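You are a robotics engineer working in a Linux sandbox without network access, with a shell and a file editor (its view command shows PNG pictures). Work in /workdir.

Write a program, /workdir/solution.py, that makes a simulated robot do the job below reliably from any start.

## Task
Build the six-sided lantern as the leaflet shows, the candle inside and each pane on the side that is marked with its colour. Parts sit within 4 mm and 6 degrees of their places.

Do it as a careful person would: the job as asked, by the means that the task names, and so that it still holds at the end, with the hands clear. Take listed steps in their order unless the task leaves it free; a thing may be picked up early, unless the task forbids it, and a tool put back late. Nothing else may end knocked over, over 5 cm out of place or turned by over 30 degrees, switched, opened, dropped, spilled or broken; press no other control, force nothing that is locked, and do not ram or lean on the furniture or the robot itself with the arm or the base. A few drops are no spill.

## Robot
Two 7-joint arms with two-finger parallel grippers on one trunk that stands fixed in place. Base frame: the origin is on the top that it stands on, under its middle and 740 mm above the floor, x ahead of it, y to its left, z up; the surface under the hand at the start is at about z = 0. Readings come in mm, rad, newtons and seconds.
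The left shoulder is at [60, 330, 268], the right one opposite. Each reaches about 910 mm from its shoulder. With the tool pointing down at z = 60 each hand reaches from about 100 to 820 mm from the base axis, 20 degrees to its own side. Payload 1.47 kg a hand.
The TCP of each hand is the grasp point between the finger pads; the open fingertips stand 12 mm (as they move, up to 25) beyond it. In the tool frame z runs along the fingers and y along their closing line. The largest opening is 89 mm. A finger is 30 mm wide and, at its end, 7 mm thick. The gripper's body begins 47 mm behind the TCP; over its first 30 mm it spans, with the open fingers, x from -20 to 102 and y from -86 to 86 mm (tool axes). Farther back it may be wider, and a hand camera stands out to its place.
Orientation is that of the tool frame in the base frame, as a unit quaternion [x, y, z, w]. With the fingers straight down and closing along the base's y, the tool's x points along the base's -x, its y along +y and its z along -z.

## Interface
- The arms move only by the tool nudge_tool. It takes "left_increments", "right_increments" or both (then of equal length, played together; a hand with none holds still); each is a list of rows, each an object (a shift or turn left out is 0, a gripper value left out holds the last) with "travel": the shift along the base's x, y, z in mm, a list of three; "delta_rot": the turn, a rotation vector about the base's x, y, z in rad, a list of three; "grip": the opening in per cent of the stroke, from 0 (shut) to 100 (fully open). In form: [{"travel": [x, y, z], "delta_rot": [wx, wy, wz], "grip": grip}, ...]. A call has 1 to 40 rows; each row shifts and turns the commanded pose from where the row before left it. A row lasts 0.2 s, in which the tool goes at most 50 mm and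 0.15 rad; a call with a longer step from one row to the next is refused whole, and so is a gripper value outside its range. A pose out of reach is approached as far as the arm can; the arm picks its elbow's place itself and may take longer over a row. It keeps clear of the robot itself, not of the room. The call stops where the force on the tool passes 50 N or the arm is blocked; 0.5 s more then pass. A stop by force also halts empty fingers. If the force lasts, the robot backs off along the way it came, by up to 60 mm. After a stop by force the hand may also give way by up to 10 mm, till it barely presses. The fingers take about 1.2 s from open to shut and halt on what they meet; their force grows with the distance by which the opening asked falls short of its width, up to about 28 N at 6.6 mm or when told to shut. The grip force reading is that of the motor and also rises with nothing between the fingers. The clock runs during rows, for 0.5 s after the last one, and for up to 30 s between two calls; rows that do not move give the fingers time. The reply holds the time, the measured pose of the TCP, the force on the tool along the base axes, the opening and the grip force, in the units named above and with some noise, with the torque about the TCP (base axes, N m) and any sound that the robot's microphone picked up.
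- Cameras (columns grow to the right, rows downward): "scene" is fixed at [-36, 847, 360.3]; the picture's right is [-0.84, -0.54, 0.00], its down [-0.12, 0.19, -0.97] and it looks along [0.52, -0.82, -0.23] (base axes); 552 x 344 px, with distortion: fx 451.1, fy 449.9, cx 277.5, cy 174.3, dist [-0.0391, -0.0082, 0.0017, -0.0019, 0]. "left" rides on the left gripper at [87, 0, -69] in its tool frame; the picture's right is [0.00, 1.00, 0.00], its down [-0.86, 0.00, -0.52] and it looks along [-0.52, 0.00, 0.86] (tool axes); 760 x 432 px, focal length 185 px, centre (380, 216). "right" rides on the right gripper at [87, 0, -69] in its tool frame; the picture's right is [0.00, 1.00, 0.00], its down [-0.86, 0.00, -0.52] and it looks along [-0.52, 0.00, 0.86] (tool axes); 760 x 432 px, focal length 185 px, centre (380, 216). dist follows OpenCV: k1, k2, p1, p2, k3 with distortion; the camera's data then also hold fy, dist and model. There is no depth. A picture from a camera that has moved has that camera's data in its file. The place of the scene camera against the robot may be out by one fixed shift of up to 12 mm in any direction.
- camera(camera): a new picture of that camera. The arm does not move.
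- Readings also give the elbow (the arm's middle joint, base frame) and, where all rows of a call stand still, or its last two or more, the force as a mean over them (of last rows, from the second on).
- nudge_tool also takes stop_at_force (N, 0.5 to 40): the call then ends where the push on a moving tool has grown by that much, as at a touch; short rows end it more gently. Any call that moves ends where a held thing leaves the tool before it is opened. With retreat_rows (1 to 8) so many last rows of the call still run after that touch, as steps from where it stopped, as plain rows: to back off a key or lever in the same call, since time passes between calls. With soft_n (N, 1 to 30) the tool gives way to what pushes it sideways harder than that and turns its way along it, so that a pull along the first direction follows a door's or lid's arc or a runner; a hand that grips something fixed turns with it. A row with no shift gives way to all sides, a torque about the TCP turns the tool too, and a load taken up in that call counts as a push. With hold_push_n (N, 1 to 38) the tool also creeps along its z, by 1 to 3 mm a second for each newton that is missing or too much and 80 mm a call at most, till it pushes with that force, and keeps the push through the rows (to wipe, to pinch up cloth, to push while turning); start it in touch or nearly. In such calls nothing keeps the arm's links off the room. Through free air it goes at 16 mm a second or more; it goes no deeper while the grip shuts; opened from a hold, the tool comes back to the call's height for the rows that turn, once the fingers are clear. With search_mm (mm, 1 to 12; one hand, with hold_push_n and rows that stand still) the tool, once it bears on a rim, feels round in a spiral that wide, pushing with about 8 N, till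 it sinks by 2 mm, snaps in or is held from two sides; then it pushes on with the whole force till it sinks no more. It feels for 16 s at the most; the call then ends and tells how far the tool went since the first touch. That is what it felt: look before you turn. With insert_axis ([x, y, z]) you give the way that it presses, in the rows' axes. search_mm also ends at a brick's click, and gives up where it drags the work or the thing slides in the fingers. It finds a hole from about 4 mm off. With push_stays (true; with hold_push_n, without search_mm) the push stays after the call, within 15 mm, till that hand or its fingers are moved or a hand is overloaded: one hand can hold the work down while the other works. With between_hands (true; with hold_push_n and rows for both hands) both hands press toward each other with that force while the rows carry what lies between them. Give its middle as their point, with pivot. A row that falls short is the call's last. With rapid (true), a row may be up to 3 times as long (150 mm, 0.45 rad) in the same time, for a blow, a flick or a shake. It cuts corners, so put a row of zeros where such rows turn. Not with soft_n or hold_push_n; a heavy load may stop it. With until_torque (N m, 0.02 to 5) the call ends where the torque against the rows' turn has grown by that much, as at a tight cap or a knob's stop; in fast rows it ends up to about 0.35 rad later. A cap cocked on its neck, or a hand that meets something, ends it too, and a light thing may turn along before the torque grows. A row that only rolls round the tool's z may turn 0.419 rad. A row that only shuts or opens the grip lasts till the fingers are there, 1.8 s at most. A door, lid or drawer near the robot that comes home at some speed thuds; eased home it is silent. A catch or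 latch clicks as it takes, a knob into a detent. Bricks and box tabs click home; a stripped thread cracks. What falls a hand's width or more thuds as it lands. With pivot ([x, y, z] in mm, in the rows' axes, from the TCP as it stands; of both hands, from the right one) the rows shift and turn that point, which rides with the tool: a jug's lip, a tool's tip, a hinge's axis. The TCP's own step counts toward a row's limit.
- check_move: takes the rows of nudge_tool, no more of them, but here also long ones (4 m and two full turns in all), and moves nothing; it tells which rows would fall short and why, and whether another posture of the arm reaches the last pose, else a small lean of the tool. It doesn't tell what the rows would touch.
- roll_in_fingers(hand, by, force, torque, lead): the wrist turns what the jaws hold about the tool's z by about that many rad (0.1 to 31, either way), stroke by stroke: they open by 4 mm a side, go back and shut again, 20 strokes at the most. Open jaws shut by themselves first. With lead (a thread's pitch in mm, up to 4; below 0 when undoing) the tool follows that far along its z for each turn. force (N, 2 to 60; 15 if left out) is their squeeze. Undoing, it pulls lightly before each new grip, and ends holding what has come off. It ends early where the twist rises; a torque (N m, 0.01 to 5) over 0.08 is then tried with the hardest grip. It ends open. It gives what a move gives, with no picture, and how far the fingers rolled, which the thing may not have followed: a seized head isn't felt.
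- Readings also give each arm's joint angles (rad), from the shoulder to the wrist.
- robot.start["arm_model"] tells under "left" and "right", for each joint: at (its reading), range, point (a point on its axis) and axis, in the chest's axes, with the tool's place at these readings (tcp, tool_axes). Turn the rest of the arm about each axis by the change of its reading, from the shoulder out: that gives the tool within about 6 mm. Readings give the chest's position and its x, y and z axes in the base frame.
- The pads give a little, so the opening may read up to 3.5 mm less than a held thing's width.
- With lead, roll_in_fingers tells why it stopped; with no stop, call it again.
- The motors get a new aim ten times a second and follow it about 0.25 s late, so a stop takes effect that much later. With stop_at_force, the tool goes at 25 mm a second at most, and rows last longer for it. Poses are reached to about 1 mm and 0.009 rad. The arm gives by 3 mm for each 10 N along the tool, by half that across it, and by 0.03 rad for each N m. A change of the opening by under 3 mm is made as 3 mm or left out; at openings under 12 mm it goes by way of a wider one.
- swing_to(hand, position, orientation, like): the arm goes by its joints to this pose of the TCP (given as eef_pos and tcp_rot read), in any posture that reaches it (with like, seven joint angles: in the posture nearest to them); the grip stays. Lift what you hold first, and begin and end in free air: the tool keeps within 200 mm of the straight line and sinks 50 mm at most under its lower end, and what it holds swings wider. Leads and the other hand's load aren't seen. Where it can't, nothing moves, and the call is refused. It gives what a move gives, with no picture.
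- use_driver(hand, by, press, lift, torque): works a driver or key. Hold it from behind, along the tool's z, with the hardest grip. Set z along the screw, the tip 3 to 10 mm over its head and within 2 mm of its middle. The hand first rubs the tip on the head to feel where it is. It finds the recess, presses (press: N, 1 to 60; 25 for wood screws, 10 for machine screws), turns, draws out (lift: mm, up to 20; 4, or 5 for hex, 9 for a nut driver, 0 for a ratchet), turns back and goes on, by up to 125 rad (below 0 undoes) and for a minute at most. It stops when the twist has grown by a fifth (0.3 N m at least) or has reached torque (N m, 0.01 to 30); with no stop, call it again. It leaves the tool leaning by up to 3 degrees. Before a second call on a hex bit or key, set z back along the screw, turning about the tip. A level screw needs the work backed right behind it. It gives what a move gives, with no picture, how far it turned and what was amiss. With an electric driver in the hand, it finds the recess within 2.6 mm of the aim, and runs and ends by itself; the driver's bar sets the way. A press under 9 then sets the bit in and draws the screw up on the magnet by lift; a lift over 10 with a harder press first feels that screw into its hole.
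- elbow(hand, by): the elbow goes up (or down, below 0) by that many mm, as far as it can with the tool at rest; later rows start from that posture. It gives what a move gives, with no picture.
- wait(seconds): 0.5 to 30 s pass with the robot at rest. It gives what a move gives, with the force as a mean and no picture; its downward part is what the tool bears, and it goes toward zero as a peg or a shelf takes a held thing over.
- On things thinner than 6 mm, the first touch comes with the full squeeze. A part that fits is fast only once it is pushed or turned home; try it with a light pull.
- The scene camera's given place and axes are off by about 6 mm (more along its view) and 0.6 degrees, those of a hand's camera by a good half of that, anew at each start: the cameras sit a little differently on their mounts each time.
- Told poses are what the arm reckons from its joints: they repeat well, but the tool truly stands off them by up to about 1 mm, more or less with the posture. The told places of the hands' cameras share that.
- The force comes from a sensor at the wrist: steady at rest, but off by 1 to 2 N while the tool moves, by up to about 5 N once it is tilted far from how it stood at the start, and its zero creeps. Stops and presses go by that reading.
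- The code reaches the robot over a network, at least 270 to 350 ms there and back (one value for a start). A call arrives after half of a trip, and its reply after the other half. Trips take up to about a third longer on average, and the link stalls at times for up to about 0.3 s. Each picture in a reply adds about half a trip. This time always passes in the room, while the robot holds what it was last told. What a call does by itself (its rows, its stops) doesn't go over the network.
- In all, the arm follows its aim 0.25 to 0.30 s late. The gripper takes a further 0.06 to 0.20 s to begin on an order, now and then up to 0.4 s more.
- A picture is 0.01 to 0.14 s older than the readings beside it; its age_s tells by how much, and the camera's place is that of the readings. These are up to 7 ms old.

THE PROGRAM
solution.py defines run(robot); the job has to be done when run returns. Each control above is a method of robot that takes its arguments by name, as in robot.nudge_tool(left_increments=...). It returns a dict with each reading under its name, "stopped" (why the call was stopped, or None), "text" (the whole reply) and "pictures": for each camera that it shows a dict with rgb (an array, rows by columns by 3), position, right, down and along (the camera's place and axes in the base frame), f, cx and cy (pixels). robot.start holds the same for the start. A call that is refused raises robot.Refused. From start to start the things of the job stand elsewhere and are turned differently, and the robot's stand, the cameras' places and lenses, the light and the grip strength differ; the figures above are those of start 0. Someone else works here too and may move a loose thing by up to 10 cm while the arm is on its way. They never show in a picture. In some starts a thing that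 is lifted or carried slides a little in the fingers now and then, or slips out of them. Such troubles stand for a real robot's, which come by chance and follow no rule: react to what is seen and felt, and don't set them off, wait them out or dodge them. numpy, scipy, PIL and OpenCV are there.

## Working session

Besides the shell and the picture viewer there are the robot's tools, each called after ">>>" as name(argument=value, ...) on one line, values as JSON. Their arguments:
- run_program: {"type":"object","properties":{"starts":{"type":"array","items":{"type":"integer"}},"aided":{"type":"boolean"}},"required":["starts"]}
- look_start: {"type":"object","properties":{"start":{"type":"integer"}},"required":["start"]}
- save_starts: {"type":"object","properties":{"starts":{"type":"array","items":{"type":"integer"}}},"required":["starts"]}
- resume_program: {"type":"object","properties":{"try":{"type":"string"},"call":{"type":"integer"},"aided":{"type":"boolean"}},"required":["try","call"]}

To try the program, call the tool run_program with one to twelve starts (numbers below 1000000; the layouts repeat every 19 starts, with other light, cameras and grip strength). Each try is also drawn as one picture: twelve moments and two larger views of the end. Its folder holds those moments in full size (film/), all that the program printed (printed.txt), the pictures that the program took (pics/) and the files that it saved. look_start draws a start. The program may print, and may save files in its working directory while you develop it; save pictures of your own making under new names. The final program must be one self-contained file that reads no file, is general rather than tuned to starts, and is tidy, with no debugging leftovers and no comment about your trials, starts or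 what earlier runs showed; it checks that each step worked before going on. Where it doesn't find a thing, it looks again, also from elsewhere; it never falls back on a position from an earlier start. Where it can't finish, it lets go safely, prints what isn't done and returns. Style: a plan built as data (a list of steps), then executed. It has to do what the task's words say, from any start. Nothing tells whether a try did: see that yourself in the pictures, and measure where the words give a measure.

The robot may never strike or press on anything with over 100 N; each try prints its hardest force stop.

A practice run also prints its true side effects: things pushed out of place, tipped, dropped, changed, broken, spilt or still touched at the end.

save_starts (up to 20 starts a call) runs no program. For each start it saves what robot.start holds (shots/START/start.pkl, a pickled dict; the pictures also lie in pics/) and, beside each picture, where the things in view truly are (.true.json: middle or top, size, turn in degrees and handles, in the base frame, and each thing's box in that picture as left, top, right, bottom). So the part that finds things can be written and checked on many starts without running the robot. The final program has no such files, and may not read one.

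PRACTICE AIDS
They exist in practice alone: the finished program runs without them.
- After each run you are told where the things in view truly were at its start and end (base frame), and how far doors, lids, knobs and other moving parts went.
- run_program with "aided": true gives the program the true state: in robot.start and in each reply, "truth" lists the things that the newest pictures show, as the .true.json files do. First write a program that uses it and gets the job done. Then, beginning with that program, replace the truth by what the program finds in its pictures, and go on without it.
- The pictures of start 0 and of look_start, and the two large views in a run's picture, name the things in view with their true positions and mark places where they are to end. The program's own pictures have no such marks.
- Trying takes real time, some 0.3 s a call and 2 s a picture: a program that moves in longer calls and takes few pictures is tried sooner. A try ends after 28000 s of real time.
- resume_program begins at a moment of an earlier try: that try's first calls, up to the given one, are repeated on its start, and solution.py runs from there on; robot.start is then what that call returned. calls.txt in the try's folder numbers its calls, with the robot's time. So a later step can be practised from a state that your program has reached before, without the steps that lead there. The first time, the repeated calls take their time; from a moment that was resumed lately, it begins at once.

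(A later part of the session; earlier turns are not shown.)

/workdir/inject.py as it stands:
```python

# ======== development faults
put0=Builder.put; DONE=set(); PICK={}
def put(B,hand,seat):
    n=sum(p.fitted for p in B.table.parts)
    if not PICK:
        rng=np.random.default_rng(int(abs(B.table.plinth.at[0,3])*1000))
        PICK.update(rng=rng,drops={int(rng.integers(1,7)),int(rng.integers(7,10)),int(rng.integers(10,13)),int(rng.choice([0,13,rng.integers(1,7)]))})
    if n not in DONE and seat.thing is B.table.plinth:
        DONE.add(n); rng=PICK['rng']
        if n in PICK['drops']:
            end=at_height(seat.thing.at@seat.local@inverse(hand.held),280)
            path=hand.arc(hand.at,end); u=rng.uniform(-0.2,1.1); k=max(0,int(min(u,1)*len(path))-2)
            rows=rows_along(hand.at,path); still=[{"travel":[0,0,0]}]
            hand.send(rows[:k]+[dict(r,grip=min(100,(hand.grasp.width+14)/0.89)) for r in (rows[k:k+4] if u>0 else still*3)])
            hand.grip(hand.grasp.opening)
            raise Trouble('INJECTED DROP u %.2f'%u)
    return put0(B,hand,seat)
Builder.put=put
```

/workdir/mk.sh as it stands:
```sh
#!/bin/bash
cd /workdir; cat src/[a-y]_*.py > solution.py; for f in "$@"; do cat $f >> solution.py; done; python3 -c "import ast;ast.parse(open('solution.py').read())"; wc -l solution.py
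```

```bash
cd /workdir && cat src/c_vision.py src/d_search.py
```

```text
# ---------------------------------------------------------------- seeing

CAMERA_IN_TOOL = frame(Rotation.from_euler("y", -31.1, degrees=True).as_matrix() @ place(yaw=90)[:3, :3], [87, 0, -69])
Fit = namedtuple("Fit", "at share count spread")


class View:
    """A picture of a hand camera. The mount is that camera's offset from its told place."""

    def __init__(self, picture, mount, opening):
        self.rgb = np.asarray(picture["rgb"], np.uint8)
        self.focal = picture["f"]
        self.centre = np.array([picture["cx"], picture["cy"]]) - 0.5
        axes = Rotation.from_matrix(np.column_stack([picture[k] for k in ("right", "down", "along")])).as_matrix()
        self.told = frame(axes, picture["position"])
        self.tool = self.told @ inverse(CAMERA_IN_TOOL)
        self.mount = mount
        self.gripper = Shape().add(gripper_shape(opening), self.tool)

    @property
    def camera(self):
        return self.told @ self.mount

    @cached_property
    def tones(self):
        return Tones(self)

    def pixels(self, points):
        seen = apply(inverse(self.camera), points)
        return self.focal * seen[..., :2] / np.maximum(seen[..., 2:], 1.0) + self.centre

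    def sample(self, pixels, image=None):
        columns, rows = np.moveaxis(np.float32(pixels), -1, 0)
        return np.float32(cv2.remap(self.rgb if image is None else image, columns, rows, cv2.INTER_LINEAR))

    def inside(self, pixels, border=4):
        return ((pixels > border) & (pixels < np.array(self.rgb.shape[1::-1]) - 1 - border)).all(-1)

    def hidden(self, points, shape, margin):
        """Which points lie behind the shape's solids, grown by the margin."""
        eye = self.camera[:3, 3]
        out = np.zeros(len(points), bool)
        for _, faces in shape.solids:
            start = points @ faces[:, :3].T + faces[:, 3] - margin
            end = faces[:, :3] @ eye + faces[:, 3] - margin
            crossing = start / np.where(start == end, 1e-9, start - end)
            enter = np.where((start > 0) & (end <= 0), crossing, 0).max(1)
            leave = np.where((start <= 0) & (end > 0), crossing, 1).min(1)
            out |= (enter < leave) & ~((start > 0) & (end > 0)).any(1)
        return out

    def shows(self, points, own, others):
        free = self.inside(self.pixels(points)) & ~self.hidden(points, self.gripper, 1.0)
        return free & ~self.hidden(points, own, -0.4) & ~self.hidden(points, others, 1.5)


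class Probe:
    """The contrast across each visible edge point of a shape in one view, and how those points move with it."""
    STEP = 0.25

    def __init__(self, view, shape, at, others, reach):
        points, directions = shape.outline(apply(inverse(at), view.camera[:3, 3]))
        shown = view.shows(apply(at, points), Shape().add(shape, at), others)
        points, directions = points[shown], directions[shown]
        to_camera = inverse(view.camera) @ at
        seen, along = apply(to_camera, points), directions @ to_camera[:3, :3].T
        plane = np.cross(seen, along)
        plane /= np.linalg.norm(plane[:, :2], axis=1, keepdims=True) + 1e-9
        slope = plane * view.focal / seen[:, 2:]
        own = slope @ to_camera[:3, :3]
        self.by_place = np.hstack([own, np.radians(np.cross(points, own))])
        self.by_mount = -np.hstack([slope, np.radians(np.cross(seen, slope))])
        self.offsets = np.arange(-reach - 1.5, reach + 1.6, self.STEP)
        self.contrast = np.zeros((len(points), len(self.offsets)))
        if len(points):
            rays = view.pixels(apply(at, points))[:, None] + self.offsets[:, None] * plane[:, None, :2]
            change = gaussian_filter1d(view.sample(rays), 0.5 / self.STEP, axis=1, order=1) / self.STEP
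            self.contrast = np.linalg.norm(change, axis=2)

    def support(self, steps):
        """How well the edges would lie on contrast after each of these small steps of the shape."""
        peaks = self.contrast - gaussian_filter1d(self.contrast, 2.0 / self.STEP, axis=1, mode="nearest")
        peaks = np.maximum(peaks, 0)
        peaks = gaussian_filter1d(peaks / (peaks + 4), 0.6 / self.STEP, axis=1)
        index = np.rint((steps @ self.by_place.T - self.offsets[0]) / self.STEP).astype(int)
        return peaks[np.arange(len(peaks)), np.clip(index, 0, len(self.offsets) - 1)].sum(1)

    def nearest(self, reach):
        """The offset in pixels of the picture's edge from each point, and whether there is such an edge."""
        before, here, after = self.contrast[:, :-2], self.contrast[:, 1:-1], self.contrast[:, 2:]
        offsets = self.offsets[1:-1]
        merit = np.sqrt(here) * np.exp(-0.5 * (offsets / reach) ** 2) * ((here > before) & (here >= after) & (here > 5))
        pick = np.arange(len(merit)), merit.argmax(1)
        bend = np.minimum(before[pick] - 2 * here[pick] + after[pick], -1e-6)
        offset = offsets[pick[1]] + self.STEP * np.clip((before[pick] - after[pick]) / (2 * bend), -1, 1)
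        return offset, merit[pick] > 0


ON_TABLE = np.array([20, 20, 0, 0, 0, 20.0])


def snap(views, shape, starts, others, span, toll=0.0, start_toll=0.0):
    """The place with the best edge support on grids round the starts, that far along and about each own axis."""
    shares = np.stack(np.meshgrid(*(np.linspace(-1, 1, 13) if s else [0.0] for s in span)), -1).reshape(-1, 6)
    support = np.array([sum(Probe(view, shape, at, others, 16).support(shares * span) for view in views)
                        - start_toll * k for k, at in enumerate(starts)]) - toll * np.sqrt(abs(shares)).sum(1)
    start, step = np.unravel_index(support.argmax(), support.shape)
    return starts[start] @ twist(shares[step] * span)


def fit(views, shape, at, others, freedom=ON_TABLE, mount_freedom=np.zeros(6), reaches=(2.5, 1.5, 1.0, 1.0)):
    """Moves the shape, and the camera's mount if that is given freedom, till its edges lie on those in the views."""
    freedom = np.r_[freedom, mount_freedom]
    free = freedom > 0
    prior, total = np.diag(1 / freedom[free] ** 2), np.zeros(free.sum())
    for reach in reaches:
        probes = [Probe(view, shape, at, others, 2 * reach) for view in views]
        offset, found = np.hstack([probe.nearest(reach) for probe in probes])
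        slopes = np.vstack([np.hstack([probe.by_place, probe.by_mount]) for probe in probes])[:, free]
        step = np.zeros(12)
        for _ in range(6):
            miss = offset - slopes @ step[free]
            weight = found / (1 + (miss / (0.4 * reach)) ** 2)
            information = (slopes.T * weight) @ slopes + prior
            step[free] = np.linalg.solve(information, (slopes.T * weight) @ offset - prior @ total)
        total += step[free]
        at = at @ twist(step[:6])
        for view in views:
            view.mount = view.mount @ twist(step[6:])
    spread = np.zeros(12)
    spread[free] = np.sqrt(np.diag(np.linalg.inv(information)))
    return Fit(at, (found * (abs(miss) < 0.8)).sum() / max(1, len(miss)), len(miss), spread[:6])


def fit_mount(sightings, shape):
    """Finds a camera's mount from its views of a shape on the table, each with the place where it seemed to be."""
    views = [view for view, _ in sightings]
    effects = np.vstack([np.hstack([np.eye(3, 2), -view.camera[:3, :3]]) for view in views])
    x, y, *shift = np.linalg.lstsq(effects, np.hstack([at[:3, 3] for _, at in sightings]), rcond=None)[0]
    for view in views:
        view.mount = view.mount @ place(*shift)
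    at = place(x, y, 0, yaw_of(sightings[-1][1]))
    return fit(views, shape, at, Shape(), ON_TABLE, np.array([3, 3, 3, 0.6, 0.6, 0.6]), (4, 2.5, 1.5, 1, 1))



# Ranges of log(red / green), log(green / blue) and log(green), each taken against the table's, and perhaps of
# log(green) against its surroundings.
TONES = {
    "table": [(-0.08, 0.07), (-0.1, 0.12), (-9, 0.16)],
    "cream": [(-0.15, 0.08), (-0.08, 0.25), (0.16, 9)],
    "pale": [(-0.15, 0.12), (-0.08, 0.33), (-9, 9), (0.12, 9)],
    "wood": [(0.08, 0.38), (0.02, 0.33), (-9, -0.2)],
    "warm": [(0.09, 0.36), (0.3, 0.72), (-9, 9)],
    "brass": [(0.08, 0.6), (0.55, 9), (-9, 9)],
    "green": [(-9, -0.06), (0.1, 9), (-9, 9)],
    "blue": [(-9, 0.1), (-9, -0.14), (-9, 9)],
    "orange": [(0.34, 9), (0.05, 9), (-9, 9)],
    "peach": [(0.12, 0.5), (0.2, 0.8), (-0.03, 9)],
}
COLOURS = ("blue", "green", "orange")
MARK_TONES = ("blue", "green", "peach")
BLENDS = {"glass": COLOURS, "mark": MARK_TONES}
WORK_AREA = np.array([(40.0, -520.0), (640.0, 660.0)])


class Tones:
    """The colours in a view, freed of the camera's cast."""

    def __init__(self, view):
        self.view, self.maps = view, {}
        table = block(range(100, 520, 20), range(-300, 460, 20), [0])
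        table = table[view.shows(table, Shape(), Shape())]
        white = np.median(view.sample(view.pixels(table)[None])[0], 0) if len(table) else view.rgb.mean((0, 1))
        smooth = cv2.GaussianBlur(np.float32(view.rgb), (0, 0), 0.6)
        red, green, blue = np.moveaxis(np.log((smooth + 4) / (white + 4)), 2, 0)
        around = np.log((cv2.medianBlur(view.rgb[..., 1].copy(), 91) + 4.0) / (white[1] + 4))
        self.ratios = np.float16(np.dstack([red - green, green - blue, green, green - around]))
        rows, columns = np.mgrid[2:view.rgb.shape[0]:4, 2:view.rgb.shape[1]:4]
        rays = np.dstack([(np.dstack([columns, rows]) - view.centre) / view.focal, np.ones(rows.shape)])
        covered = view.hidden(apply(view.camera, 400 * rays.reshape(-1, 3)), view.gripper, 2.0)
        self.clear = cv2.resize(np.uint8(~covered).reshape(rows.shape), view.rgb.shape[1::-1])

    def likeness(self, colour):
        """From 0 to 1 for each pixel."""
        if colour in BLENDS:
            return np.max([self.likeness(one) for one in BLENDS[colour]], 0)
        low, high = np.float32(TONES[colour]).T
        ratios = self.ratios[..., :len(low)]
        return np.clip(np.minimum(ratios - low, high - ratios).min(2) / 0.08 + 0.5, 0, 1)

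    def votes(self, colour, points):
        """1 where a point shows that colour, -1 where it shows another, 0 where it is out of sight."""
        if colour not in self.maps:
            self.maps[colour] = np.int16(100 * (2 * self.likeness(colour) - 1) * self.clear)
        return self.view.sample(self.view.pixels(points), self.maps[colour]) / 100


def likely_places(views, shape, area, yaws, count=6, cell=4.0, rim=32):
    """The places in the area where the views best show the shape's colours."""
    x, y = np.meshgrid(*(np.arange(low - rim * cell, high + rim * cell, cell) for low, high in area.T), indexing="ij")
    spots = [(colour, point, weight) for colour, points, weight in shape.patches for point in points]
    maps = {(colour, z): sum(view.tones.votes(colour, np.dstack([x, y, np.full(x.shape, z)])) for view in views)
            for colour, z in {(colour, point[2]) for colour, point, _ in spots}}
    rows, columns = np.array(x.shape) - 2 * rim
    score = np.zeros((len(yaws), rows, columns), np.float32)
    for layer, yaw in zip(score, yaws):
        cells = rim + np.rint(apply(place(yaw=yaw), [point for _, point, _ in spots]) / cell).astype(int)
        for (colour, point, weight), (i, j, _) in zip(spots, cells):
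            layer += weight * maps[colour, point[2]][i:i + rows, j:j + columns]
    found = []
    for _ in range(count):
        k, i, j = np.unravel_index(score.argmax(), score.shape)
        found.append(place(x[i + rim, j + rim], y[i + rim, j + rim], 0, yaws[k]))
        score[abs(yaws - yaws[k]) <= 15, max(0, i - 4):i + 5, max(0, j - 4):j + 5] = -np.inf
    return found


def colour_match(views, shape, at, others):
    """The share of the shape's patches in sight that show their colour."""
    total = seen = 0.0
    for view in views:
        for colour, points, weight in shape.patches:
            points = apply(at, points)
            points = points[view.shows(points, Shape(), others)]
            if len(points):
                total += weight * view.tones.votes(colour, points[None]).sum()
                seen += weight * len(points)
    return 0.5 + 0.5 * total / seen if seen else 0.0


def best_views(views, shape, at, others, count=4):
    """The views that show most of the shape, and show it largest."""
    def extent(view):
        points = apply(at, shape.outline(apply(inverse(at), view.camera[:3, 3]))[0][::3])
        points = points[view.shows(points, Shape().add(shape, at), others)]
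        return (1 / np.linalg.norm(points - view.camera[:3, 3], axis=1)).sum()
    return sorted(views, key=extent, reverse=True)[:count]


def colour_votes(views, colours, points, others):
    """For each colour, the share of the points in sight that show it."""
    votes = [[view.tones.votes(colour, points[None])[0][view.shows(points, Shape(), others)] for view in views]
             for colour in colours]
    return np.array([(np.hstack(some) + 1).sum() / max(2, 2 * len(np.hstack(some))) for some in votes])


def two_of_each(votes):
    """Gives six things two of each colour by their votes; None if another way to do so is nearly as good."""
    orders = sorted(set(permutations([0, 0, 1, 1, 2, 2])), key=lambda order: -votes[range(6), order].sum())
    if votes[range(6), orders[0]].sum() - votes[range(6), orders[1]].sum() < 0.3:
        return None
    return [COLOURS[k] for k in orders[0]]


# ---------------------------------------------------------------- a part that may lie anyhow

def unexplained(view, part, known):
    """Votes for each pixel: for the part's colour in patches of its size, but not where a known part accounts for it."""
    likeness = cv2.morphologyEx(view.tones.likeness(part.tone), cv2.MORPH_CLOSE, np.ones((7, 7)))
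    breadth = int(2 * np.ptp(part.kind.shape.corners[:, 0]))
    votes = 2 * likeness - 0.7 - 1.3 * cv2.blur(likeness, (breadth, breadth)) ** 2
    for other in known:
        cover = np.zeros(votes.shape, np.uint8)
        for corners, _ in other.kind.standing.solids:
            cv2.fillConvexPoly(cover, cv2.convexHull(np.int32(view.pixels(apply(other.at, corners)).round())), 1)
        cover = cv2.dilate(cover, np.ones((3, 3))) > 0
        votes[cover] = np.maximum(votes[cover], 0) * (other.tone != part.tone)
    return votes * view.tones.clear


def blobs(views, maps, count=7, cell=8.0):
    """Yields the spots over the table that get most votes."""
    steps = [np.arange(low, high, cell) for low, high in WORK_AREA.T] + [np.arange(cell / 2, 120, cell)]
    grid = np.stack(np.meshgrid(*steps, indexing="ij"), -1)
    rows = grid.reshape(len(grid), -1, 3)
    total = sum(view.sample(view.pixels(rows), votes) for view, votes in zip(views, maps)).reshape(grid.shape[:3])
    total = gaussian_filter(np.maximum(total, 0) ** 2, 1.5)
    for _ in range(count):
        spot = grid[np.unravel_index(total.argmax(), total.shape)]
        total[np.linalg.norm(grid - spot, axis=3) < 40] = -1
        yield spot


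def fill_blob(views, maps, shape, spot, aloft):
    """The place near a spot, up to that far over the table, in which the shape covers most votes, and those votes."""
    random = np.random.default_rng(0)
    points = random.uniform(shape.corners.min(0), shape.corners.max(0), (1000, 3))
    points = points[shape.clearance(points) < 0][:80]
    middle = points.mean(0)
    turns, spots = Rotation.from_quat(random.normal(size=(3000, 4))), random.normal(spot, 10, (3000, 3))
    for size in np.geomspace(1, 0.05, 12):
        cloud = (points - middle) @ turns.inv().as_matrix()
        spots[:, 2] = np.clip(spots[:, 2], -cloud[..., 2].min(1), aloft - cloud[..., 2].min(1))
        merit = np.zeros(len(spots))
        for view, votes in zip(views, maps):
            pixels = view.pixels(spots[:, None] + cloud)
            spread = pixels - pixels.mean(1, keepdims=True)
            merit += view.sample(pixels, votes).mean(1) * np.sqrt(abs(np.linalg.det(spread.transpose(0, 2, 1) @ spread)))
        best = np.argsort(-merit)[:12].repeat(40)
        at = frame(turns[best[0]].as_matrix(), spots[best[0]]) @ place(*-middle)
        turns = turns[best] * Rotation.from_rotvec(random.normal(0, 0.3 * size, (len(best), 3)))
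        spots = random.normal(spots[best], 10 * size)
    return at, merit.max()


def end_for_end(at, length):
    return at @ twist([0, 0, length, 180, 0, 0])


def right_way_round(views, shape, at):
    """Shifts a round part along its axis, or turns it end for end, till its outline is what stands out in the views."""
    radius, length = shape.corners.max(0)[[0, 2]]
    along, across = np.arange(-25.0, length + 26), np.array([-radius - 4, *radius * np.linspace(-0.76, 0.76, 7), radius + 4])
    stands_out = 0
    for view in views:
        side = unit(np.cross(at[:3, 2], at[:3, 3] - view.camera[:3, 3]))
        points = at[:3, 3] + along[:, None, None] * at[:3, 2] + across[:, None] * side
        tones = np.log(view.sample(view.pixels(points)) + 8)
        change = tones[:, 1:-1, None] - tones[:, None, [0, -1]]
        change = np.linalg.norm(change - 0.7 * change.mean(3, keepdims=True), axis=3).min(2)
        stands_out = stands_out + np.tanh(change / 0.2) - 0.5
    strip = block(across[1:-1], [0], along).reshape(-1, len(along), 3).swapaxes(0, 1)
    choices = [turned @ place(z=shift) for turned in (np.eye(4), end_for_end(np.eye(4), length)) for shift in range(-22, 23)]
    return at @ max(choices, key=lambda choice: stands_out[shape.clearance(apply(inverse(choice), strip)) < 0].sum())


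def notch_contrast(view, at):
    """How much a post's top differs from its middle at the two notches that its grooves leave, and opposite them."""
    tones = np.log(view.sample(view.pixels(apply(at, [POST_MIDDLE] + NOTCHES))) + 8)
    return np.linalg.norm(tones[1:] - tones[0].mean(0), axis=2).mean(1) @ [1, 1, -1, -1]


def fit_loose(views, kind, at, others, reaches=(4, 2.5, 1.5, 1, 1)):
    """Fits a part that is free to lie any way, from about this place."""
    freedom = np.array([3, 3, 3, 3, 3, 3 * (not kind.rolls)])
    at = snap(views, kind.rough, [at], others, [0, 0, 6, 0, 0, 30 * (kind.name == "roof")], toll=2)
    found = fit(views, kind.rough, at, others, freedom, reaches=reaches)
    if kind.rolls and lean_of(found.at) > 45:
        turned = fit(views, kind.rough, right_way_round(views, kind.rough, found.at), others, freedom)
        return turned if turned.share > found.share - 0.15 else found
    if found.at[2, 2] < -0.5 and kind.name != "roof":
        return fit(views, kind.rough, end_for_end(found.at, kind.rough.corners[:, 2].max()), others, freedom)
    return found


def worth_of(found, views, part, others):
    """How well a fit agrees with the views in its edges and its colour, from 0 to 1.5."""
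    colour = colour_votes(views, [part.tone], apply(found.at, part.kind.rough.filling), others)[0]
    return found.share * found.count / (found.count + 25) + 0.5 * colour


def best_nearby(found, views, part, others, trials=24):
    """Fits a loose part again from places scattered round the best one so far, since one fit may stick at wrong edges."""
    random, middle = np.random.default_rng(0), place(*part.kind.rough.filling.mean(0))
    for _ in range(trials):
        at = found.at @ middle @ twist(random.normal(0, [5, 5, 5, 7, 7, 7])) @ inverse(middle)
        found = max(found, fit_loose(views, part.kind, at, others), key=lambda one: worth_of(one, views, part, others))
    return found


def levelled(views, shape, at, others):
    """Makes a part's edges level that are nearly so, if it then rests on the table or a deck and the views allow it."""
    def refit(at):
        return fit(views, shape, at, others, np.array([3, 3, 3, 0, 0, 0]), reaches=(1.5, 1, 1))

    found, middle = refit(at), place(*apply(at, shape.filling.mean(0)))
    for axis in (2, 0, 1):
        edge = found.at[:3, axis]
        tip = np.degrees(np.arcsin(edge[2].clip(-1, 1))) * unit(np.cross([0, 0, 1], edge))
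        if abs(edge[2]) < 0.15:
            level = refit(middle @ twist([0, 0, 0, *tip]) @ inverse(middle) @ found.at)
            miss = min(np.array([0, DECK + 1]) - apply(level.at, shape.corners)[:, 2].min(), key=abs)
            if abs(miss) < 5 and level.share > found.share - 0.04:
                found = level._replace(at=raised(level.at, miss))
    return found.at


def turned_by_grooves(views, at, others):
    """Turns a post that is more or less upright about its axis, till its grooves are where the views show them."""
    above = [view for view in views if view.shows(apply(at, POST_MIDDLE), Shape(), others).all()
             and unit(apply(inverse(at), view.camera[:3, 3]) - [0, 0, POST_LENGTH])[2] > 0.5]
    turns = [at @ place(yaw=yaw) for yaw in range(0, 360, 4)]
    at = max(turns, key=lambda at: sum(notch_contrast(view, at) for view in above))
    return fit(views, POST, at, others, np.array([1, 1, 1, 1, 1, 5])).at


# ---------------------------------------------------------------- a part in the fingers

def fit_in_hand(view, part, held, others):
    """The part's place in the tool frame if it has slid straight down or twisted, or None if it is not seen there."""
    shape, up = Shape().add(part.kind.shape, held), (view.tool @ held)[:3, 2]
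    if part.colour:
        slides = np.arange(-34, 6, 0.5)
        strip = apply(view.tool @ held, block(np.arange(-24.5, 25), [0], [PANE_HEIGHT]))
        strip = strip[np.argsort(np.linalg.norm(strip - view.camera[:3, 3], axis=1))]
        line = np.vstack([strip, strip + strip[-1] - strip[0]]) + slides[:, None, None] * up
        likeness = view.tones.likeness(part.colour)
        votes = np.max([view.sample(view.pixels(line + y * view.tool[:3, 1]), likeness) for y in (-1, 0, 1)], 0)
        merit = votes[:, :len(strip)].mean(1) - votes[:, len(strip):].mean(1)
        if merit.max() < 0.3:
            return None
        at = frame(view.tool[:3, :3], view.tool[:3, 3] + slides[merit.argmax()] * up)
        found = fit([view], shape, at, others, np.array([0, 1, 0, 0.3, 0, 0]), reaches=(1.5, 1, 1))
    else:
        twists = part.kind.name == "roof" or wrap(15 * round(heading_of(inverse(held)) / 15)) in GROOVE_IN_SIGHT
        starts = [frame(view.tool[:3, :3], view.tool[:3, 3] + slide * up) for slide in range(0, -33, -4)]
        at = snap([view], shape, starts, others, [0, 1.5, 2, 0, 0, 0], start_toll=0.4)
        at = snap([view], shape, [at], others, [0, 0, 1.5, 0, 3 * (part.kind.name != "candle"), 9 * twists], toll=3)
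        found = fit([view], shape, at, others, np.array([0.5, 1, 3, 0.3, 0.3, 3 * twists]), reaches=(1.5, 1, 1))
    return inverse(view.tool) @ found.at @ held if found.share > 0.45 else None


def fit_from_two_sides(views, part, held):
    """The part's place in the tool frame of the first view, after any slide or swivel between the pads, or None."""
    tool, fingers, down = views[0].tool, views[0].gripper, -held[:3, 2]
    shape, starts = Shape().add(part.kind.rough, held), [tool]
    for swivels in np.array_split(np.arange(-45, 46, 3), 5):
        trials = [tool @ twist([*slide * down, 0, swivel, 0]) for slide in range(-6, 37, 6) for swivel in swivels]
        starts.append(snap(views, shape, trials, fingers, [8, 0, 4, 0, 0, 0]))
    fits = [fit_loose(views, part.kind, at @ held, fingers, reaches=(2.5, 1.5, 1, 1)) for at in starts]
    found = max(fits, key=lambda found: found.share)
    return inverse(tool) @ found.at if found.share > 0.55 else None
```

```bash
cd /workdir && cp -r src src_v25 && ./mk.sh inject.py spy.py
```

```text
1979 solution.py
```

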